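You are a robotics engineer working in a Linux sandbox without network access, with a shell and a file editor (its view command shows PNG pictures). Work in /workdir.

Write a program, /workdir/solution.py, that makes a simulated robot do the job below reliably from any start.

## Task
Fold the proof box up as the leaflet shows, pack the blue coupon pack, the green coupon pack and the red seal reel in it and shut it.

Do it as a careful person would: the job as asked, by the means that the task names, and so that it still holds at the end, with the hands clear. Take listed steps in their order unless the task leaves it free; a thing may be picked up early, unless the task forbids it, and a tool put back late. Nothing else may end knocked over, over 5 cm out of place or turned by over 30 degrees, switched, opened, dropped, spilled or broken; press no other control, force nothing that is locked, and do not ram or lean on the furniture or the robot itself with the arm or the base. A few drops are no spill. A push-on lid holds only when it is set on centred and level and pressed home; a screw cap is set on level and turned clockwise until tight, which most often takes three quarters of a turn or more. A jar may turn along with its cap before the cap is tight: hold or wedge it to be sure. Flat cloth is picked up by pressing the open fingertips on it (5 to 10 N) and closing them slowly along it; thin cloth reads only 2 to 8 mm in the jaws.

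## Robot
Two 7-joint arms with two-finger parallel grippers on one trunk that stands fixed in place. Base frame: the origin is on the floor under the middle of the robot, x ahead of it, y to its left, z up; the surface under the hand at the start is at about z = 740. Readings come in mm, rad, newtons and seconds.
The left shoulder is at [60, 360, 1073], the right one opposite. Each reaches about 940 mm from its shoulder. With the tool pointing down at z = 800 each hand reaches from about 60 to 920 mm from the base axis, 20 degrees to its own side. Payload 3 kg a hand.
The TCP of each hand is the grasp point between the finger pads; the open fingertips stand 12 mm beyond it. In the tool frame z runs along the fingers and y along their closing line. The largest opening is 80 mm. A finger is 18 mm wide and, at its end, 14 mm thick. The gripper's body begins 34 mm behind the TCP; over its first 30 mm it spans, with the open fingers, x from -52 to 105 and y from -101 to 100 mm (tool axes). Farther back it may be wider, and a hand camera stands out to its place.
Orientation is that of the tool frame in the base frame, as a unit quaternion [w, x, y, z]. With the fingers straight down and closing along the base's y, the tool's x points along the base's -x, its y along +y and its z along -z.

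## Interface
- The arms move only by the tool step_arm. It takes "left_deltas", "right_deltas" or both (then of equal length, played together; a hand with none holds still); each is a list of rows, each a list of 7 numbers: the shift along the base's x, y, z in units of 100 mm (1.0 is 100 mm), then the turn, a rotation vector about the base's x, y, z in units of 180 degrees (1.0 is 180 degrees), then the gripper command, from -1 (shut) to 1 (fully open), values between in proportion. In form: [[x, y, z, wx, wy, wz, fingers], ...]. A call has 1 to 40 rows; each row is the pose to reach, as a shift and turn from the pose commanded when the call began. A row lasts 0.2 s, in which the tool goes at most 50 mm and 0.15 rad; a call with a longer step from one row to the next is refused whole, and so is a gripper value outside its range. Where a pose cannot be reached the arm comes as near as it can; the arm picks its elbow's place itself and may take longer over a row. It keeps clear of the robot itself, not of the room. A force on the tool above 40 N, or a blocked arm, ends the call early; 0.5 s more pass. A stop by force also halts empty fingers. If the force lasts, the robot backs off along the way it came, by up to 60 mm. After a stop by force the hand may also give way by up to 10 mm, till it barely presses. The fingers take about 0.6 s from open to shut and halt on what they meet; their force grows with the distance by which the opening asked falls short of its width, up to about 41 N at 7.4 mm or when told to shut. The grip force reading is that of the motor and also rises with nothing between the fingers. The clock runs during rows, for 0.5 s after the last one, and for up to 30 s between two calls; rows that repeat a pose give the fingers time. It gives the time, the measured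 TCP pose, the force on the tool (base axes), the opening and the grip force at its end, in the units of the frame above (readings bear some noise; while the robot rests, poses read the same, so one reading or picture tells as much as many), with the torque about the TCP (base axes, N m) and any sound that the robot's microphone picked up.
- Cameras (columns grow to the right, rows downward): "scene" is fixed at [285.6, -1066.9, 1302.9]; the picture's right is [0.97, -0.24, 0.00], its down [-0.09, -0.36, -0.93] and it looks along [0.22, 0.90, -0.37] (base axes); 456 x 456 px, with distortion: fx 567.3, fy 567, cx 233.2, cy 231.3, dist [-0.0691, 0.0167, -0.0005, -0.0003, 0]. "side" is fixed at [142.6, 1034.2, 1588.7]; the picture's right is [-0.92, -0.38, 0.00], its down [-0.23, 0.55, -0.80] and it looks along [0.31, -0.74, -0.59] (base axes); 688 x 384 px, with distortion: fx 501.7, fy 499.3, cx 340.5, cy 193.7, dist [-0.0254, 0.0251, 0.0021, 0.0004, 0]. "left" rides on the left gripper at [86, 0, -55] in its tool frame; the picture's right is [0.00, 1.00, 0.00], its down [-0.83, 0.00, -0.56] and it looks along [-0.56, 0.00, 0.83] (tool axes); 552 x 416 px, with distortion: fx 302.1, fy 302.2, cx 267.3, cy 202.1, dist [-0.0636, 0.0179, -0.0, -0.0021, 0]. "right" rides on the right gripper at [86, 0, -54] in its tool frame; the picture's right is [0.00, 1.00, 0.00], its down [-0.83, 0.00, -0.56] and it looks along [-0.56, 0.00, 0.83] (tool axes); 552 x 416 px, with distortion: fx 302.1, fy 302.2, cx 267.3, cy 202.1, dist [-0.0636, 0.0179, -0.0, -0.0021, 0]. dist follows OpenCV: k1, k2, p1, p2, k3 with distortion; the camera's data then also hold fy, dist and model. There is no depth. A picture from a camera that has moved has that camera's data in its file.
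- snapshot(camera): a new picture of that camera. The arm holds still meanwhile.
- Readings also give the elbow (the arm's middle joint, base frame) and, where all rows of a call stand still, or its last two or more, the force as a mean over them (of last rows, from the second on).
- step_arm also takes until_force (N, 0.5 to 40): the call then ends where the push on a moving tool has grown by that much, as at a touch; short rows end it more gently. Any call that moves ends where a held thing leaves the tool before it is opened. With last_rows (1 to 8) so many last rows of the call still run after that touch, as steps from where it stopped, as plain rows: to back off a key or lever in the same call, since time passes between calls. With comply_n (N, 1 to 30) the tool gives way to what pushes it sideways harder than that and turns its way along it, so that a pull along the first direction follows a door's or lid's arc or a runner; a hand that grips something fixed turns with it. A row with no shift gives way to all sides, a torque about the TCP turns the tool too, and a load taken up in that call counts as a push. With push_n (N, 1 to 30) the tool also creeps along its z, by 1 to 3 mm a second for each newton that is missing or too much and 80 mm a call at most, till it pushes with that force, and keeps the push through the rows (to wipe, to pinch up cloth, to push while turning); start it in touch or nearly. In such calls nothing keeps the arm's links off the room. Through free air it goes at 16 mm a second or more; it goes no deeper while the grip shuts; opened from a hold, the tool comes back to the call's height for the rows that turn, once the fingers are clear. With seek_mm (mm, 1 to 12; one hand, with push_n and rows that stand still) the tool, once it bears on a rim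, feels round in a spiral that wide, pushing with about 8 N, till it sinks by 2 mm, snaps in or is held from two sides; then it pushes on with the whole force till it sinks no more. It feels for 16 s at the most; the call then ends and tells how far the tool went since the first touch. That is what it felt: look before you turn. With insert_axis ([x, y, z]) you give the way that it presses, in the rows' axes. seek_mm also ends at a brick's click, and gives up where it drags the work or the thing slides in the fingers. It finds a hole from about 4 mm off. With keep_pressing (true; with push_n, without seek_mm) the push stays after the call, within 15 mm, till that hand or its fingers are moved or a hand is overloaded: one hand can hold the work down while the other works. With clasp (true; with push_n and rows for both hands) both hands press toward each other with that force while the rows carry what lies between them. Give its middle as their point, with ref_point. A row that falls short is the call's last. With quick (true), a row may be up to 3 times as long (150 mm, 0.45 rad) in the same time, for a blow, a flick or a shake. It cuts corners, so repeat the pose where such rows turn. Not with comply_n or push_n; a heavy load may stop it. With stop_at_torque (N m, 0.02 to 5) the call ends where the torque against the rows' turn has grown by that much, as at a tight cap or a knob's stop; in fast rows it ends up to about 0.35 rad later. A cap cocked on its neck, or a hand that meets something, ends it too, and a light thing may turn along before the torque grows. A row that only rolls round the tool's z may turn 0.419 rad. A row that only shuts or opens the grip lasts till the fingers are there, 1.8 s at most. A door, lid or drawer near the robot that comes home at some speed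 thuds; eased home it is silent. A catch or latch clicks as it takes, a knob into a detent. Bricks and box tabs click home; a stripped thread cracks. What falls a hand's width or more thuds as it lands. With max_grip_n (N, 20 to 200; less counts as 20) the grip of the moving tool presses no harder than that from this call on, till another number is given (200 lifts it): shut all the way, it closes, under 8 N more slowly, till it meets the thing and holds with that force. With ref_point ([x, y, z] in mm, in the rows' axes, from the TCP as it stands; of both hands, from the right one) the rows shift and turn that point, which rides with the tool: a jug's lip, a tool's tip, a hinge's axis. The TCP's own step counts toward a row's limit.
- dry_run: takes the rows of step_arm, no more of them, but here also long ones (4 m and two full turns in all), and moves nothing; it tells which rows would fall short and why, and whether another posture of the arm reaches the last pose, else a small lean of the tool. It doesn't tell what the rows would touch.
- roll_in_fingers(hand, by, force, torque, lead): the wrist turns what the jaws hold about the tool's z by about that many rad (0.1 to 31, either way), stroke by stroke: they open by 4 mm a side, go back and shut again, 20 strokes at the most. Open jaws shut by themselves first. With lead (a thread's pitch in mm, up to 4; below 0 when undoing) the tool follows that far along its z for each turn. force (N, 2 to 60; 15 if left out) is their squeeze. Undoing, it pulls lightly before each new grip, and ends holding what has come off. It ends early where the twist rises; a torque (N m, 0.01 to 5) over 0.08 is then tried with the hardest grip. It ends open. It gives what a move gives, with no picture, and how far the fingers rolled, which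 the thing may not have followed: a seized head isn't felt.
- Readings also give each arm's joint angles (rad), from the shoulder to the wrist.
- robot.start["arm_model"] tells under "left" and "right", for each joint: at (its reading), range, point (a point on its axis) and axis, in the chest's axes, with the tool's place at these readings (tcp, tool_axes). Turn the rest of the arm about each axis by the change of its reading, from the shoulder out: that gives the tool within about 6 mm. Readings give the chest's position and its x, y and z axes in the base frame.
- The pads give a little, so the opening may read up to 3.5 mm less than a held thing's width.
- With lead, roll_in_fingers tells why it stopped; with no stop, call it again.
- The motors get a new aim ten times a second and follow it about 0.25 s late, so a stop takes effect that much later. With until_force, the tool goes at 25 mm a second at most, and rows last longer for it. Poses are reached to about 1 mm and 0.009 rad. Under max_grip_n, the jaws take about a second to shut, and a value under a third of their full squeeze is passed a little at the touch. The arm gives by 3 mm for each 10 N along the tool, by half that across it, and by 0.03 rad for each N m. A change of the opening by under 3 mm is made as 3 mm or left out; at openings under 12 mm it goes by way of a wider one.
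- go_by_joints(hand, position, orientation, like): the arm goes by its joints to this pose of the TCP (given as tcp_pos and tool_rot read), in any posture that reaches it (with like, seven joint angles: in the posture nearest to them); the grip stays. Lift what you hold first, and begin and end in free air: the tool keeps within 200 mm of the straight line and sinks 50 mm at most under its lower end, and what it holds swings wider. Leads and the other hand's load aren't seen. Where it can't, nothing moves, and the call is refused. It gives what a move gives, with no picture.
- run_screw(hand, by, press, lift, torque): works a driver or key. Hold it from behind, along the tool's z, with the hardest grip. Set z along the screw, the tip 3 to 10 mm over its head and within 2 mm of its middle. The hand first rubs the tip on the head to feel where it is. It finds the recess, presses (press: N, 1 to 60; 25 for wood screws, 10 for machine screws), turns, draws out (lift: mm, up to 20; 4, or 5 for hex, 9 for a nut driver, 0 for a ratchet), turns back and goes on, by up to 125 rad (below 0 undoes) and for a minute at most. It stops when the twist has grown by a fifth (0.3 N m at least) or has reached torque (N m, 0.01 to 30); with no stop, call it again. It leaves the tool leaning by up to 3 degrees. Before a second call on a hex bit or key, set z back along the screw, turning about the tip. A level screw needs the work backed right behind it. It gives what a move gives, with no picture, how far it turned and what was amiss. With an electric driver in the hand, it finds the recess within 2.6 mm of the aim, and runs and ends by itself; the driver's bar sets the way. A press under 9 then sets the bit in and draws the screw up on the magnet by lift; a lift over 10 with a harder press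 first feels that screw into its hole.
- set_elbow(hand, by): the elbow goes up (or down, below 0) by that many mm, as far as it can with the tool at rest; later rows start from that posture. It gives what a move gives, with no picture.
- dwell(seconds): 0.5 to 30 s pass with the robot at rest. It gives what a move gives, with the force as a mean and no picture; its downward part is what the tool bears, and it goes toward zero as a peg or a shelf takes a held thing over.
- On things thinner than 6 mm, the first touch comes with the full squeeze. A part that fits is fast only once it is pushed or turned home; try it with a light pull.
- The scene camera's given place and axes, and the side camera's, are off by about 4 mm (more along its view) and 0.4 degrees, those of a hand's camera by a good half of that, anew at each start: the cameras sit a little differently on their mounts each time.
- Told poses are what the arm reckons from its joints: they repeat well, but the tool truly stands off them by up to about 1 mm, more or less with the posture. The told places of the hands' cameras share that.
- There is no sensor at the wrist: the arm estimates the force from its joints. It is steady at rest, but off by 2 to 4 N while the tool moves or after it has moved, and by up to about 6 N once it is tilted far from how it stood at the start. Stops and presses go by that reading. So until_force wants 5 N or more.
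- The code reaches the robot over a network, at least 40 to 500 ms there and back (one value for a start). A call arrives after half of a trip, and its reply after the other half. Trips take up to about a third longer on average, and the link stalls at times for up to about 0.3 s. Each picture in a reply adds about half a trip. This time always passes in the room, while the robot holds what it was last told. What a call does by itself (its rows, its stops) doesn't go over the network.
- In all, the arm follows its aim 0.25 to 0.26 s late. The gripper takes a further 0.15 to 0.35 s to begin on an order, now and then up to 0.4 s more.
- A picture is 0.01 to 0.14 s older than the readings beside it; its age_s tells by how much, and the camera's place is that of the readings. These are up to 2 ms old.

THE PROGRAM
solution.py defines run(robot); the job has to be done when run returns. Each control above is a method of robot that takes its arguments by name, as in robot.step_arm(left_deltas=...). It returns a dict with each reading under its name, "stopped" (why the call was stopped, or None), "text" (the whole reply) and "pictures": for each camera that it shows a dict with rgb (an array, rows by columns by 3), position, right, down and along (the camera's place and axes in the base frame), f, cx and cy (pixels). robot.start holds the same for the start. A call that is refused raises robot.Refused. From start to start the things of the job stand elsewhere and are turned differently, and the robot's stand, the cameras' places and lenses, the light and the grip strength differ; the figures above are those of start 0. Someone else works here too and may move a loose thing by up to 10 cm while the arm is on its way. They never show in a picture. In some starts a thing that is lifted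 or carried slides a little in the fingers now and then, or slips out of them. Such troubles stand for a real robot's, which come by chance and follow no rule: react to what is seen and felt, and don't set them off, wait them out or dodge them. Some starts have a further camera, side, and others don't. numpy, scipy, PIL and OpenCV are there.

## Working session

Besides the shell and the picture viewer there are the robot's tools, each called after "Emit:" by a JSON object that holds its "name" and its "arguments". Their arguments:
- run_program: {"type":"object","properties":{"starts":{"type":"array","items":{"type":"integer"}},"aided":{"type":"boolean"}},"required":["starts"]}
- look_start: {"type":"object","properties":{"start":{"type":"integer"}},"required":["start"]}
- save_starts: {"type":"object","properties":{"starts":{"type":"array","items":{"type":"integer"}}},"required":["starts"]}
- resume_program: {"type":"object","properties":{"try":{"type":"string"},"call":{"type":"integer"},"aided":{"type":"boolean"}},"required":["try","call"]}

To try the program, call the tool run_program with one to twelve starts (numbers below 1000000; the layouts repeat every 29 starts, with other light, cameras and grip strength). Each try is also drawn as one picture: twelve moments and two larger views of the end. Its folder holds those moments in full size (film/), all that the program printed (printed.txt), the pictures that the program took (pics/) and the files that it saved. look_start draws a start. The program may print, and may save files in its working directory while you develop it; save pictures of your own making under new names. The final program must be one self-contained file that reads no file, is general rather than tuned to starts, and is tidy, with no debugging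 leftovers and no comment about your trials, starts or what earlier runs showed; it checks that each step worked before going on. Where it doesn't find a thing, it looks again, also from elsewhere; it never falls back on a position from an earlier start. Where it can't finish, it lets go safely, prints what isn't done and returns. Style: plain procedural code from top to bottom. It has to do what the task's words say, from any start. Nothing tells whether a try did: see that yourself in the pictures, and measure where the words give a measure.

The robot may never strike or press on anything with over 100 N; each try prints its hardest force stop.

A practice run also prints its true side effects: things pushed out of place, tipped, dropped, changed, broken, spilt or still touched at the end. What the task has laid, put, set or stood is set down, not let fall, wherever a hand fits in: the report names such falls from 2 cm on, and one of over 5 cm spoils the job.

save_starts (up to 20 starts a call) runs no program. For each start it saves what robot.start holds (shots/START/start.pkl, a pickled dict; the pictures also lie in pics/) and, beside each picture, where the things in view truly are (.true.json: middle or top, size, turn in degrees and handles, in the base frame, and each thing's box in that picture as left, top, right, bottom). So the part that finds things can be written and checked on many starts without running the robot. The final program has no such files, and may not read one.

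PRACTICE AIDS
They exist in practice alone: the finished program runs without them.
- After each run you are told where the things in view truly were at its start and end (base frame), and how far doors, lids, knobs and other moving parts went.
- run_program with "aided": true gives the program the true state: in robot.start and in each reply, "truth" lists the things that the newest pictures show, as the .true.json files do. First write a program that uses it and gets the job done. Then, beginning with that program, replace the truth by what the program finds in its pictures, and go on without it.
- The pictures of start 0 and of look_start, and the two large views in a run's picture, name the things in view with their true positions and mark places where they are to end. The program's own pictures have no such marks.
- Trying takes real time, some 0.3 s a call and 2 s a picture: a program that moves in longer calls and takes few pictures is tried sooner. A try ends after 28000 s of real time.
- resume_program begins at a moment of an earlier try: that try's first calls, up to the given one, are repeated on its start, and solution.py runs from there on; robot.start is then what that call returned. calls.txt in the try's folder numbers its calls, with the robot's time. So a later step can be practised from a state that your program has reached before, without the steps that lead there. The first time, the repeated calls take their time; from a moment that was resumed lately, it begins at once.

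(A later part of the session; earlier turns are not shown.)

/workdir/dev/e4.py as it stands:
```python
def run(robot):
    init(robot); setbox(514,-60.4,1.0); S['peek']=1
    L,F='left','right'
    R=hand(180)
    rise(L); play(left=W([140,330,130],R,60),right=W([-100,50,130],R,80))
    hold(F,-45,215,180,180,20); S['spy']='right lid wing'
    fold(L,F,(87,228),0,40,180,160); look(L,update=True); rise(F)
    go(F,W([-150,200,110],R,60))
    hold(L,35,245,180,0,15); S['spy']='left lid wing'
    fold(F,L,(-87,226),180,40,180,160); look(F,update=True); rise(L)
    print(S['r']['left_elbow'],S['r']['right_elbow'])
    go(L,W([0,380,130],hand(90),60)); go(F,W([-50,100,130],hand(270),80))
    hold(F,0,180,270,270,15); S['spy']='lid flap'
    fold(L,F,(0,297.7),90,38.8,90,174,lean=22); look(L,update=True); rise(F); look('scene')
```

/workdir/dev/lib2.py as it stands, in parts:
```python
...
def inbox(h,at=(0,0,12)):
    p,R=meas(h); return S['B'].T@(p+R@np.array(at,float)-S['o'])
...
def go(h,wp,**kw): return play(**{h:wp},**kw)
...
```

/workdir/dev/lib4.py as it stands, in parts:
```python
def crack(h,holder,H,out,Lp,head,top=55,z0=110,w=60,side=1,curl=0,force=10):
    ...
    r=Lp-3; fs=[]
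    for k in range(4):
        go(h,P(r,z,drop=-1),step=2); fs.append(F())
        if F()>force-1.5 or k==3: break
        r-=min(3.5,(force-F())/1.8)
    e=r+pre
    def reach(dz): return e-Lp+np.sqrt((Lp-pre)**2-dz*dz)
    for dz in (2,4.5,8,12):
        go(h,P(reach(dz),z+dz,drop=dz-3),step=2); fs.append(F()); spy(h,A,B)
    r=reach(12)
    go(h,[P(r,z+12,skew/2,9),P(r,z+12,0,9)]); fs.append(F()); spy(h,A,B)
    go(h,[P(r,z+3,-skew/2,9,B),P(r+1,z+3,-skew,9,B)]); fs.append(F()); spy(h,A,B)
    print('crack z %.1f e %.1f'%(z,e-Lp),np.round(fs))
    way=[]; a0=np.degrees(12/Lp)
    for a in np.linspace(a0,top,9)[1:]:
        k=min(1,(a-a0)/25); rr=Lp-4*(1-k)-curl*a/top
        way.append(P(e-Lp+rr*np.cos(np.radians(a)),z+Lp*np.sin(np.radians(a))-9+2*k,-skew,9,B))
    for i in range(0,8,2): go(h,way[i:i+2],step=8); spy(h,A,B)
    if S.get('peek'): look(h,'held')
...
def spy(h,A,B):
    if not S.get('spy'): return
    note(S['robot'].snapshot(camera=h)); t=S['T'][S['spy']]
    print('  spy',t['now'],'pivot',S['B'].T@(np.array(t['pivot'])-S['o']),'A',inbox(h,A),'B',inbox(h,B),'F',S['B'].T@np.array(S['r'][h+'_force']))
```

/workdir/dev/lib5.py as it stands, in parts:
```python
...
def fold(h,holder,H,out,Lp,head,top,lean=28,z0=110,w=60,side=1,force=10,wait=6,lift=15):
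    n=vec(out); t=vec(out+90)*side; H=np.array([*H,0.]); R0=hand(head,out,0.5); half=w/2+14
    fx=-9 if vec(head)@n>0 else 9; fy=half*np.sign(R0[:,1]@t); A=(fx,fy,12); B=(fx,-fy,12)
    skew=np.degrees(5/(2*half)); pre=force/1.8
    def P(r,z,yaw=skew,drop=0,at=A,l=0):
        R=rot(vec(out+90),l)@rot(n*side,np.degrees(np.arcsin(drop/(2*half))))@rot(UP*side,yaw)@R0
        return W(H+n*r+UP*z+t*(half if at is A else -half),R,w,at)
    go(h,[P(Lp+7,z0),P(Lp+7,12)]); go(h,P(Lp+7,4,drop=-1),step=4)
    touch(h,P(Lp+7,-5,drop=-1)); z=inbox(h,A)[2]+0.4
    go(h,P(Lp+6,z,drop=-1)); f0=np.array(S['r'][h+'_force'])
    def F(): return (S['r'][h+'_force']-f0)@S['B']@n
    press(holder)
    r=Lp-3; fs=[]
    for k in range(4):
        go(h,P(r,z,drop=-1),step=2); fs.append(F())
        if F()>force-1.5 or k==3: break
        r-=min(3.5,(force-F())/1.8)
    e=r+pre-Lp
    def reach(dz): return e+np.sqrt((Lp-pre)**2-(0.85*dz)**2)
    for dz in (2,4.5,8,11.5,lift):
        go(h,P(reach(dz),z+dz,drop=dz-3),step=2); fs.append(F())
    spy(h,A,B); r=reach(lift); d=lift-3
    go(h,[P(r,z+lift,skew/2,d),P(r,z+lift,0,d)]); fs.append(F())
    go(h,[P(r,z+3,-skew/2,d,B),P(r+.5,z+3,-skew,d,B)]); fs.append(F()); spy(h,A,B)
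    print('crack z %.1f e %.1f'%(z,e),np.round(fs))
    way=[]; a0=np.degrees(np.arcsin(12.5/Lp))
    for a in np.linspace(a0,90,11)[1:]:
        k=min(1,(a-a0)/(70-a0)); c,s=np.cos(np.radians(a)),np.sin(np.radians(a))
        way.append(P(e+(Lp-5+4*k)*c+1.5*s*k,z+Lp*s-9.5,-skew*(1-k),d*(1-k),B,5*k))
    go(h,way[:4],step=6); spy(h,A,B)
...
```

Emit:
{"name": "resume_program", "arguments": {"try": "runs/036_start22", "call": 166, "aided": true}}

```text
start 22: the program ran to its end; ended at 348 s after 39 calls; force stops 0; side effects: proof box lid is still touched; proof box flap is still touched; picture: runs/042_start22/film.png
truly, at the start (base frame, mm): proof box middle [510.0, -61.0, 741.0], turned 1.0 degrees; blue coupon pack middle [430.0, 335.0, 750.0], turned 130.0 degrees; proof box inside top [510.0, -59.0, 743.0], turned 1.0 degrees; green coupon pack middle [722.0, 280.0, 750.0], turned 160.0 degrees; red seal reel middle [462.0, -420.0, 751.0], turned 150.0 degrees; leaflet middle [796.0, -174.0, 873.0], turned -97.0 degrees; proof box right front ear middle [627.0, -172.0, 741.0], turned to -0.0 degrees (shut 90.0, open 0.0); proof box inner wall middle [512.0, -226.0, 741.0], turned to 0.0 degrees (shut 90.0, open 0.0); proof box wall top middle [512.0, -199.0, 741.0], turned to -0.0 degrees (shut 90.0, open 0.0); proof box front wall middle [511.0, -172.0, 741.0], turned to -0.0 degrees (shut 90.0, open 0.0); proof box lid flap middle [506.0, 256.0, 741.0], turned to 0.0 degrees (shut 90.0, open 0.0); proof box lid middle [507.0, 155.0, 741.0], turned to 0.0 degrees (shut 90.0, open 0.0); proof box right side middle [626.0, -60.0, 741.0], turned to 0.0 degrees (shut 90.0, open 0.0); proof box left lid wing middle [402.0, 157.0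, 741.0], turned to 0.0 degrees (shut 90.0, open 0.0); proof box left front ear middle [396.0, -175.0, 741.0], turned to -0.0 degrees (shut 90.0, open 0.0); proof box right lid wing middle [613.0, 160.0, 741.0], turned to 0.0 degrees (shut 90.0, open 0.0)
truly, at the end (base frame, mm): proof box middle [515.0, -60.0, 742.0], turned 1.0 degrees; blue coupon pack middle [430.0, 335.0, 750.0], turned 130.0 degrees; proof box inside top [515.0, -58.0, 743.0], turned 1.0 degrees; green coupon pack middle [722.0, 280.0, 750.0], turned 160.0 degrees; red seal reel middle [462.0, -420.0, 751.0], turned 150.0 degrees; proof box lid middle [510.0, 157.0, 741.0], turned to 0.0 degrees (shut 90.0, open 0.0); proof box lid flap middle [508.0, 258.0, 741.0], turned to 0.1 degrees (shut 90.0, open 0.0); proof box right lid wing middle [615.0, 162.0, 741.0], turned to 0.1 degrees (shut 90.0, open 0.0); proof box left lid wing middle [404.0, 157.0, 742.0], turned to 0.3 degrees (shut 90.0, open 0.0); proof box back wall middle [512.0, 51.0, 741.0], turned to -0.0 degrees (shut 90.0, open 0.0); proof box right back ear middle [578.0, 26.0, 766.0], turned to 87.4 degrees (shut 90.0, open 0.0); proof box left back ear middle [448.0, 23.0, 766.0], turned to 87.8 degrees (shut 90.0, open 0.0); proof box left side middle [423.0, -62.0, 766.0], turned to 89.6 degrees (shut 90.0, open 0.0); proof box right side middle [607.0, -57.0, 766.0], turned to 89.2 degrees (shut 90.0, open 0.0); proof box inner wall middle [517.0, -139.0, 766.0], turned to 89.2 degrees (shut 90.0, open 0.0); proof box wall top middle [517.0, -143.0, 790.0], turned to 90.0 degrees (shut 90.0, open 0.0)
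truly, parts that move: proof box right front ear turns from 90 (shut) to 0 (open) degrees: -0 at the start, -0 to -0 on the way, -0 at the end; proof box inner wall turns from 90 (shut) to 0 (open) degrees: 0 at the start, 0 to 89.2 on the way, 89.2 at the end; proof box wall top turns from 90 (shut) to 0 (open) degrees: -0 at the start, -0 to 90 on the way, 90 at the end; proof box front wall turns from 90 (shut) to 0 (open) degrees: -0 at the start, -0 to 89.4 on the way, 89.4 at the end; proof box lid flap turns from 90 (shut) to 0 (open) degrees: 0 at the start, 0 to 0.1 on the way, 0.1 at the end; proof box lid turns from 90 (shut) to 0 (open) degrees: 0 at the start, 0 to 0.1 on the way, 0 at the end; proof box right side turns from 90 (shut) to 0 (open) degrees: 0 at the start, 0 to 89.2 on the way, 89.2 at the end; proof box left lid wing turns from 90 (shut) to 0 (open) degrees: 0 at the start, 0 to 0.3 on the way, 0.3 at the end
  spy 0.0 pivot [ 85.8 217.9   1. ] A [120.6 272.3  15.8] B [125.1 185.2   4. ] F [ 2.3 -1.1 -2. ]
  spy 0.0 pivot [ 85.8 217.9   1. ] A [125.5 271.7  15.3] B [120.  184.6   3.7] F [ 1.2 -1.1 -2.2]
crack z 0.9 e 0.7 [7. 9. 9. 8. 6. 7. 2. 2. 1.]
  spy 0.0 pivot [ 86.8 217.9   1. ] A [117.1 272.   25.6] B [113.8 184.2  20.4] F [ 2.4 -1.5 -1.6]
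[326] push l tip [ 66.7 228.2   9.3] err [ 0.1  0.2 -0.3] rot 0.4 F [ 1.4 -0.3 -0.3] w 60.0 
   TRUE held [514.7 -58.8   1.3] tilt 0 iw=89 lbe=88 lfe=90 ls=90 rbe=87 rs=89
   TRUE  [514.7 -58.8   1.3] tilt 0 iw=89 lbe=88 lfe=90 ls=90 rbe=87 rs=89
[348]  r tip [-146.   221.3  110.7] err [-0.5 -4.1 98.8] rot 0.5 F [-1.7  0.2 -1.8] w 60.0  right hand out of reach, approached as far as the arm can: row 1 (row 1: the arm would meet the other arm; short by 4.0 mm and 0.017 rad)
   TRUE  [514.8 -59.6   1.3] tilt 0 iw=89 lbe=88 lfe=90 ls=90 rbe=87 rs=89
```

```bash
cd /workdir; python3 - <<'E'
s=open('dev/lib5.py').read()
s=s.replace("z=inbox(h,A)[2]+0.4\n","z=inbox(h,A)[2]+0.4; spy(h,A,B)\n")
s=s.replace("    r=Lp-3; fs=[]\n","    r=Lp-3; fs=[]; spy(h,A,B)\n")
s=s.replace("go(h,P(r,z,drop=-1),step=2); fs.append(F())","go(h,P(r,z,drop=-1),step=2); fs.append(F()); spy(h,A,B)")
s=s.replace("drop=dz-3),step=2); fs.append(F())\n    spy(h,A,B);","drop=dz-3),step=2); fs.append(F()); spy(h,A,B)\n    raise SystemExit\n    spy(h,A,B);")
open('dev/lib5t.py','w').write(s)
E
cat dev/lib2.py dev/lib4.py dev/lib5t.py dev/e4.py > solution.py
```

```text
(no output)
```

Emit:
{"name": "resume_program", "arguments": {"try": "runs/036_start22", "call": 166, "aided": true}}

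```text
start 22: the program ran to its end; ended at 320 s after 30 calls; force stops 0; side effects: proof box lid is still touched; picture: runs/043_start22/film.png
truly, at the start (base frame, mm): proof box middle [510.0, -61.0, 741.0], turned 1.0 degrees; blue coupon pack middle [430.0, 335.0, 750.0], turned 130.0 degrees; proof box inside top [510.0, -59.0, 743.0], turned 1.0 degrees; green coupon pack middle [722.0, 280.0, 750.0], turned 160.0 degrees; red seal reel middle [462.0, -420.0, 751.0], turned 150.0 degrees; leaflet middle [796.0, -174.0, 873.0], turned -97.0 degrees; proof box right front ear middle [627.0, -172.0, 741.0], turned to -0.0 degrees (shut 90.0, open 0.0); proof box inner wall middle [512.0, -226.0, 741.0], turned to 0.0 degrees (shut 90.0, open 0.0); proof box wall top middle [512.0, -199.0, 741.0], turned to -0.0 degrees (shut 90.0, open 0.0); proof box front wall middle [511.0, -172.0, 741.0], turned to -0.0 degrees (shut 90.0, open 0.0); proof box lid flap middle [506.0, 256.0, 741.0], turned to 0.0 degrees (shut 90.0, open 0.0); proof box lid middle [507.0, 155.0, 741.0], turned to 0.0 degrees (shut 90.0, open 0.0); proof box right side middle [626.0, -60.0, 741.0], turned to 0.0 degrees (shut 90.0, open 0.0); proof box left lid wing middle [402.0, 157.0, 741.0], turned to 0.0 degrees (shut 90.0, open 0.0); proof box left front ear middle [396.0, -175.0, 741.0], turned to -0.0 degrees (shut 90.0, open 0.0); proof box right lid wing middle [613.0, 160.0, 741.0], turned to 0.0 degrees (shut 90.0, open 0.0)
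truly, at the end (base frame, mm): proof box middle [515.0, -59.0, 742.0], turned 2.0 degrees; blue coupon pack middle [430.0, 335.0, 750.0], turned 130.0 degrees; proof box inside top [515.0, -57.0, 743.0], turned 2.0 degrees; green coupon pack middle [722.0, 280.0, 750.0], turned 160.0 degrees; red seal reel middle [462.0, -420.0, 751.0], turned 150.0 degrees; proof box right lid wing middle [614.0, 164.0, 741.0], turned to 0.0 degrees (shut 90.0, open 0.0); proof box lid middle [509.0, 158.0, 741.0], turned to 0.1 degrees (shut 90.0, open 0.0); proof box left lid wing middle [403.0, 158.0, 742.0], turned to 0.3 degrees (shut 90.0, open 0.0); proof box lid flap middle [506.0, 259.0, 741.0], turned to 0.1 degrees (shut 90.0, open 0.0); proof box back wall middle [512.0, 52.0, 741.0], turned to -0.1 degrees (shut 90.0, open 0.0); proof box left back ear middle [448.0, 24.0, 766.0], turned to 87.8 degrees (shut 90.0, open 0.0); proof box right back ear middle [578.0, 28.0, 766.0], turned to 87.4 degrees (shut 90.0, open 0.0); proof box left side middle [423.0, -61.0, 766.0], turned to 89.6 degrees (shut 90.0, open 0.0); proof box right side middle [607.0, -56.0, 766.0], turned to 89.2 degrees (shut 90.0, open 0.0); proof box inner wall middle [517.0, -138.0, 766.0], turned to 89.1 degrees (shut 90.0, open 0.0); proof box wall top middle [517.0, -142.0, 790.0], turned to 90.0 degrees (shut 90.0, open 0.0)
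truly, parts that move: proof box right front ear turns from 90 (shut) to 0 (open) degrees: -0 at the start, -0 to -0 on the way, -0 at the end; proof box inner wall turns from 90 (shut) to 0 (open) degrees: 0 at the start, 0 to 89.1 on the way, 89.1 at the end; proof box wall top turns from 90 (shut) to 0 (open) degrees: -0 at the start, -0 to 90 on the way, 90 at the end; proof box front wall turns from 90 (shut) to 0 (open) degrees: -0 at the start, -0 to 89.4 on the way, 89.4 at the end; proof box lid flap turns from 90 (shut) to 0 (open) degrees: 0 at the start, 0 to 0.1 on the way, 0.1 at the end; proof box lid turns from 90 (shut) to 0 (open) degrees: 0 at the start, 0 to 0.1 on the way, 0.1 at the end; proof box right side turns from 90 (shut) to 0 (open) degrees: 0 at the start, 0 to 89.2 on the way, 89.2 at the end; proof box left lid wing turns from 90 (shut) to 0 (open) degrees: 0 at the start, 0 to 0.3 on the way, 0.3 at the end
  spy 0.2 pivot [ 86.8 216.9   1. ] A [132.5 271.1   0.5] B [138.1 183.3   1.3] F [ 0.8 -0.3 -0.5]
  spy 0.2 pivot [ 86.8 216.9   1. ] A [133.5 271.8   0.8] B [138.5 184.    1.5] F [1.1 0.6 0.8]
  spy 0.3 pivot [ 86.8 216.9   1. ] A [125.9 272.    0.9] B [130.4 184.1   1.6] F [ 6.6 -0.2 -0.5]
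  spy 0.4 pivot [ 86.8 217.9   1. ] A [125.3 272.7   0.8] B [129.4 184.8   1.7] F [ 9.2  0.9 -0.7]
  spy 1.0 pivot [ 86.8 217.9   1. ] A [125.2 272.8   1.3] B [129.2 184.9   2.2] F [11.5  1.1 -1.1]
  spy 3.3 pivot [ 86.8 217.9   1. ] A [125.1 273.1   2.9] B [129.  185.2   3.8] F [11.7  0.3 -1. ]
  spy 6.1 pivot [ 85.8 217.9   1. ] A [124.5 273.5   5.3] B [128.3 185.6   4.2] F [ 9.8  1.6 -3.7]
  spy 10.3 pivot [ 85.8 218.9   1. ] A [124.  273.9   8.7] B [127.5 186.1   4.1] F [10.9  0.7 -5.2]
  spy 12.4 pivot [ 85.8 218.9   1. ] A [122.7 273.6  12.1] B [126.9 186.1   4. ] F [ 9.   1.8 -3.5]
  spy 0.0 pivot [ 85.8 218.9   1. ] A [118.6 271.6  15.6] B [123.3 184.6   3.5] F [ 1.4 -0.4 -2.1]
```

```bash
cd /workdir; ls; ls dev runs; cat dev/lib2.py
```

```text
dev
pics
runs
shots
solution.py
start0
dev:
a.png
b.png
c.png
cam.py
e1.py
e2.py
e2_front.py
e3.py
e4.py
geo.py
lay.py
lib0.py
lib1.py
lib2.py
lib3.py
lib4.py
lib5.py
lib5t.py
m1.png
m2.png
mont.py
top.py

runs:
003_start22
004_start22
005_start22
006_start22
007_start22
008_start22
009_start22
010_start22
011_start22
012_start22
013_start22
014_start22
015_start22
016_start22
017_start22
018_start22
019_start22
020_start22
021_start22
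022_start22
023_start22
024_start22
025_start22
026_start22
027_start22
028_start22
029_start22
030_start22
031_start22
032_start22
033_start22
034_start22
035_start22
036_start22
037_start22
038_start22
039_start22
040_start22
041_start22
042_start22
043_start22
import numpy as np, cv2
from scipy.spatial.transform import Rotation as Rot
S = {}
np.set_printoptions(suppress=True,precision=1)
HANDS=('left','right')
def quat2R(q): return Rot.from_quat([q[1],q[2],q[3],q[0]]).as_matrix()
def meas(h): return np.array(S['r'][h+'_tcp_pos'],float),quat2R(S['r'][h+'_tool_rot'])
def init(robot):
    S['robot']=robot; S['r']={}; S['T']={}; S['v']=0
    note(robot.start)
    if 'left_tcp_pos' not in S['r']: note(robot.dwell(seconds=0.5))
    S['cmd']={h:meas(h)+(min(80,S['r'][h+'_width']),) for h in HANDS}
def note(r):
    S['r']={**S['r'],**r}
    for t in r.get('truth',[]) or []: S['T'][t['name'].replace('proof box ','')]=t
def vec(d): return np.array([np.cos(np.radians(d)),np.sin(np.radians(d)),0.])
def rz(d): return Rot.from_euler('z',d,degrees=True).as_matrix()
UP=np.array([0,0,1.])
def hand(head,toward=0,lean=0):
    x=vec(head)
    return Rot.from_rotvec(vec(toward+90)*np.radians(lean)).as_matrix()@np.column_stack([x,np.cross(-UP,x),-UP])
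def setbox(x,y,yaw):
    S['o']=np.array([x,y,740.]); S['B']=rz(yaw)
PIV={'right front ear':(115.5,-83),'left front ear':(-115.5,-83),'right side':(91.5,0),'left side':(-91.5,0),'front wall':(0,-86.5),'back wall':(0,86.5)}
def truebox(r):
    T={t['name'].replace('proof box ',''):t for t in r['truth']}
    P=[(0,0)] if 'proof box' in T else []; Q=[T['proof box']['centre'][:2]] if P else []
    for n in ('right side','left side','front wall','back wall'):
        if n in T: P.append(PIV[n]); Q.append(T[n]['pivot'][:2])
    if 'lid' in T and abs(T.get('back wall',{'now':9})['now'])<3: P.append((0,134.5)); Q.append(T['lid']['pivot'][:2])
    if 'lid flap' in T and abs(T['lid flap']['pivot'][2]-741.5)<3: P.append((0,297.7)); Q.append(T['lid flap']['pivot'][:2])
    if len(P)<3: return None
    P=np.array(P,float)@[1,1j]; Q=np.array(Q,float)@[1,1j]
    e=np.sum((Q-Q.mean())*np.conj(P-P.mean())); e/=abs(e); o=Q.mean()-e*P.mean()
    return o.real,o.imag,np.degrees(np.angle(e))
def W(p,R,w,at=(0,0,12)):
    R=S['B']@R
    return (S['o']+S['B']@np.array(p,float)-R@np.array(at,float),R,w)
def inbox(h,at=(0,0,12)):
    p,R=meas(h); return S['B'].T@(p+R@np.array(at,float)-S['o'])
def play(left=None,right=None,step=40,turn=0.14,tag='',**kw):
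    ways={h:(w if isinstance(w,list) else [w]) for h,w in (('left',left),('right',right)) if w is not None}
    n=max(len(w) for w in ways.values())
    for h in ways: ways[h]=[S['cmd'][h]]+ways[h]+[ways[h][-1]]*(n-len(ways[h]))
    seq={h:[] for h in ways}
    for i in range(n):
        k=1
        for w in ways.values():
            k=max(k,np.linalg.norm(w[i+1][0]-w[i][0])/step,Rot.from_matrix(w[i+1][1]@w[i][1].T).magnitude()/turn)
        k=int(np.ceil(k-1e-6))
        for h,w in ways.items():
            rv=Rot.from_matrix(w[i+1][1]@w[i][1].T).as_rotvec()
            for j in range(1,k+1):
                t=j/k
                seq[h].append((w[i][0]*(1-t)+w[i+1][0]*t,Rot.from_rotvec(rv*t).as_matrix()@w[i][1],w[i][2]*(1-t)+w[i+1][2]*t))
    m=len(next(iter(seq.values())))
    for a in range(0,m,40):
        args={}
        for h in seq:
            p0,R0,_=S['cmd'][h]
            args[h+'_deltas']=[[float(v) for v in list((p-p0)/100)+list(Rot.from_matrix(R@R0.T).as_rotvec()/np.pi)+[np.clip(w/40-1,-1,1)]] for p,R,w in seq[h][a:a+40]]
        r=S['robot'].step_arm(**args,**kw); note(r)
        short='out of reach' in r['text']
        for h in seq:
            S['cmd'][h]=seq[h][a:a+40][-1]
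            if r['stopped'] or 'push_n' in kw or 'comply_n' in kw or short: S['cmd'][h]=meas(h)+(S['cmd'][h][2],)
        if r['stopped'] or short: break
    extra=[l for l in r['text'].split('\n') if not l.startswith(('time','left_','right_','chest','stopped','left joints','right joints','stops so far','truth'))]
    bad=short or (r['stopped'] and 'as much' not in r['stopped'])
    for h in (seq if (tag or S['v'] or bad or any('click' in l or 'thud' in l for l in extra)) else []):
        e=meas(h)[0]-seq[h][-1][0]
        print(f"[{r['time']:.0f}] {tag} {h[0]} tip",np.round(inbox(h),1),'err',np.round(S['B'].T@e,1),'rot %.1f'%np.degrees(Rot.from_matrix(meas(h)[1]@seq[h][-1][1].T).magnitude()),'F',np.round(S['B'].T@np.array(r[h+'_force']),1),'w',r[h+'_width'],('TOUCH' if 'as much as was asked' in r['stopped'] else r['stopped'][:90]) if r['stopped'] else '',*[l[:150] for l in extra])
    if bad and S.get('strict',1): look('scene'); raise SystemExit
    return r
def go(h,wp,**kw): return play(**{h:wp},**kw)
def here(h,d=(0,0,0),w=None):
    p,R,w0=S['cmd'][h]; return (p+S['B']@np.array(d,float),R,w0 if w is None else w)
def look(cam='scene',tag='',update=False):
    r=S['robot'].snapshot(camera=cam); note(r)
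    if 'truth' in r:
        seen={t['name'].replace('proof box ','') for t in r['truth']}
        b=truebox(r)
        print('   TRUE',tag,np.round(b,1) if b else None,'tilt',S['T'].get('proof box',{}).get('tilt'),' '.join((''.join(x[0] for x in k.split()) if k not in('lid',) else k)+'=%d'%round(t['now']) for k,t in sorted(S['T'].items()) if 'now' in t and k in seen and abs(t['now'])>0.6))
        if update and b: setbox(*b)
    return r
def touch(h,wp,step=1.5,f=6,tag=''): return go(h,wp,until_force=f,step=step,tag=tag)
def press(h,n=22): go(h,[here(h)]*3,push_n=n,keep_pressing=True,insert_axis=[0,0,-1])
def rise(h,z=110):
    go(h,here(h,[0,0,8]),step=4); go(h,[here(h,[0,0,max(0,z-inbox(h)[2])])]*2); S['cmd'][h]=meas(h)+(S['cmd'][h][2],)
def hold(h,x,y,head,toward,lean,w=80,z=110):
    R=hand(head,toward,lean); at=(-9 if abs((head-toward)%360-180)<45 else 0,0,12)
    go(h,[W([x,y,z],R,w,at),W([x,y,14],R,w,at)]); go(h,W([x,y,7],R,w,at),step=4); touch(h,W([x,y,-3],R,w,at)); press(h)
def rot(axis,deg): return Rot.from_rotvec(np.array(axis,float)*np.radians(deg)).as_matrix()
def crack(h,holder,H,out,Lp,head,pre=5,top=50,z0=110,w=80,side=1,curl=0):
    n=vec(out); t=vec(out+90)*side; H=np.array([*H,0.]); R0=hand(head,out,0.5); half=w/2+14
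    fx=-9 if vec(head)@n>0 else 9; fy=half*np.sign(R0[:,1]@t); A=(fx,fy,12); B=(fx,-fy,12)
    skew=np.degrees(5/(2*half))
    def P(r,z,yaw=skew,drop=0,at=A,lean=0):
        R=rot(vec(out+90),lean)@rot(n*side,np.degrees(np.arcsin(drop/(2*half))))@rot(UP*side,yaw)@R0
        return W(H+n*r+UP*z+t*(half if at is A else -half),R,w,at)
    go(h,[P(Lp+7,z0),P(Lp+7,12)]); go(h,P(Lp+7,4,drop=-1),step=4)
    touch(h,P(Lp+7,-5,drop=-1)); z=inbox(h,A)[2]+0.4
    go(h,P(Lp+7,z,drop=-1)); f0=np.array(S['r'][h+'_force'])
    def F(): return (S['r'][h+'_force']-f0)@S['B']@n
    press(holder)
    touch(h,P(Lp-10,z,drop=-1),f=7,step=2); e=(inbox(h,A)-H)@n
    def reach(dz): return e-Lp+np.sqrt((Lp-pre)**2-dz*dz)
    go(h,[P(e-pre*k,z,drop=-1) for k in (.3,.57,.85,1)]); fs=[F()]
    for dz in (2,4.5,8,12):
        go(h,P(reach(dz),z+dz,drop=dz-3),step=2); fs.append(F())
    if S.get('peek'): look(h,'12')
    r=reach(12)
    go(h,[P(r,z+12,skew/2,9),P(r,z+12,0,9)]); fs.append(F())
    go(h,[P(r,z+3,-skew/2,9,B),P(r+1,z+3,-skew,9,B)]); fs.append(F())
    print('crack z %.1f e %.1f'%(z,e-Lp),np.round(fs))
    if S.get('peek'): look(h,'B')
    way=[]
    for a in np.linspace(np.degrees(12/Lp),top,9)[1:]:
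        rr=Lp-2-curl*a/top; way.append(P(e-Lp+rr*np.cos(np.radians(a))-1.5,z+rr*np.sin(np.radians(a))-10,-skew,9,B,lean=0))
    go(h,way,step=8)
    if S.get('peek'): look(h,'held')
    go(h,here(h,n*(Lp*(1-np.cos(np.radians(top)))+12)+UP*5),step=10)
def push(h,H,out,Lp,head,zend,lean=8,wait=6,z0=110,w=0):
    n=vec(out); H=np.array([*H,0]); at=(-9 if vec(head)@n>0 else 9,0,12)
    def P(u,z,l=lean): return W(H+n*u+UP*z,hand(head,out,l),w,at)
    go(h,[P(Lp+10,z0),P(Lp+10,20)]); go(h,P(Lp+8,6),step=8)
    way=[P(Lp*np.cos(a)+1.5*np.sin(a),max(6,Lp*np.sin(a)-10)) for a in np.radians(np.arange(15,91,12.5))]
    uend=-np.sqrt(Lp**2-(zend-1)**2)
    for a in np.radians(np.arange(100,180,10)):
        if (Lp-9)*np.sin(a)<zend: break
        way.append(P((Lp-9)*np.cos(a),(Lp-9)*np.sin(a),lean/2))
    k=len(way)
    way+=[P(uend+5,zend,0),P(uend-3,zend,0),P(uend-9,zend,0)]
    go(h,way,step=8,tag='push')
    if wait: note(S['robot'].dwell(seconds=wait))
    if S.get('peek'): look(h,'held')
    go(h,way[-2:4:-1]+[P(Lp*.6,Lp*.8)],step=12); go(h,here(h,n*10+UP*30))
def ear(h,sx,sy,head,top=155,z=32,wait=3,z0=110):
    R=hand(head)
    def P(u,v,w,zz=z): return W([sx*(91.5-u),sy*(83+v),zz],R,w)
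    def K(a,r):
        c,s=np.cos(np.radians(a)),np.sin(np.radians(a))
        return r*s-1.5*c,r*c+1.5*s+9
    go(h,[P(-38,42,0,z0),P(-38,42,0,z+22)]); go(h,P(-38,42,0),step=12)
    way=[P(-27,42,0)]+[P(K(a,34)[0]-14,K(a,34)[1],0) for a in range(0,91,15)]+[P(15,10.5,70)]+[P(10,10.5,70)]*4
    for a,r,g in ((100,43,25),(110,41,18),(120,39,12),(128,38,8),(136,38,5),(143,38,3),(149,38,2),(top,38,1.5)):
        u,v=K(a,r); way.append(P((u-g)/2,v,u+g))
    go(h,way+[way[-1]]*2,tag='ear')
    if wait: note(S['robot'].dwell(seconds=wait))
    if S.get('peek'): look(h,'held')
    w=u+g
    go(h,[P((u-g)/2,v,w+12)]*2+[P((u-g)/2+20*t,v,w+12+(68-w)*t) for t in (.25,.5,.75,1,1,1)])
    go(h,here(h,UP*45))
def roll(h,X=0,head=180,z0=110):
    def P(yin,z,w,lean=0):
        R=hand(head,270,lean); return W([X,yin,z],R,w,(0,w/2*np.sign(R[1,1]),12))
    go(h,[P(-215,z0,0,15),P(-215,25,0,15)]); go(h,P(-212,10,0,15),step=8)
    way=[]
    for a in range(10,91,8):
        c,s=np.cos(np.radians(a)),np.sin(np.radians(a))
        way.append(P(-86.5-98*c-1.5*s-14,max(10,98*s-11),0,15*min(1,(90-a)/30)))
    go(h,way,tag='up')
    if S.get('peek'): look(h,'up')
    def K(a,r):
        c,s=np.cos(np.radians(a)),np.sin(np.radians(a)); t=np.radians(a/2)
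        return -86.5+6.8*np.sin(t)+r*s-1.5*c,49.5+6.8*np.cos(t)+r*c+1.5*s
    way=[P(K(a,32+a/8)[0]-14,K(a,32+a/8)[1],0) for a in range(10,91,10)]
    go(h,way,tag='over')
    if S.get('peek'): look(h,'over')
    y,z=K(90,31)
    go(h,[P(y,z,w) for w in (15,30,45,56,56,56,56)])
    way=[]
    for a,g in ((100,16),(110,12),(120,7),(130,3),(140,1),(150,0),(160,0),(168,0),(175,0),(180,0)):
        y,z=K(a,31+(a-90)/20); way.append(P(y,z,y+88+g))
    k=0
    for i in range(14):
        r=go(h,way[k:],until_force=14,step=4,tag='down')
        if S.get('peek'): look(h,'down')
        if not r['stopped']: break
        z=inbox(h)[2]; k=max(0,int(np.sum([p[0][2]-752>z for p in way]))-1)
        go(h,here(h,UP*3))
    go(h,[here(h,w=0)]*4,tag='pinch')
    if S.get('peek'): look(h,'pinch')
```

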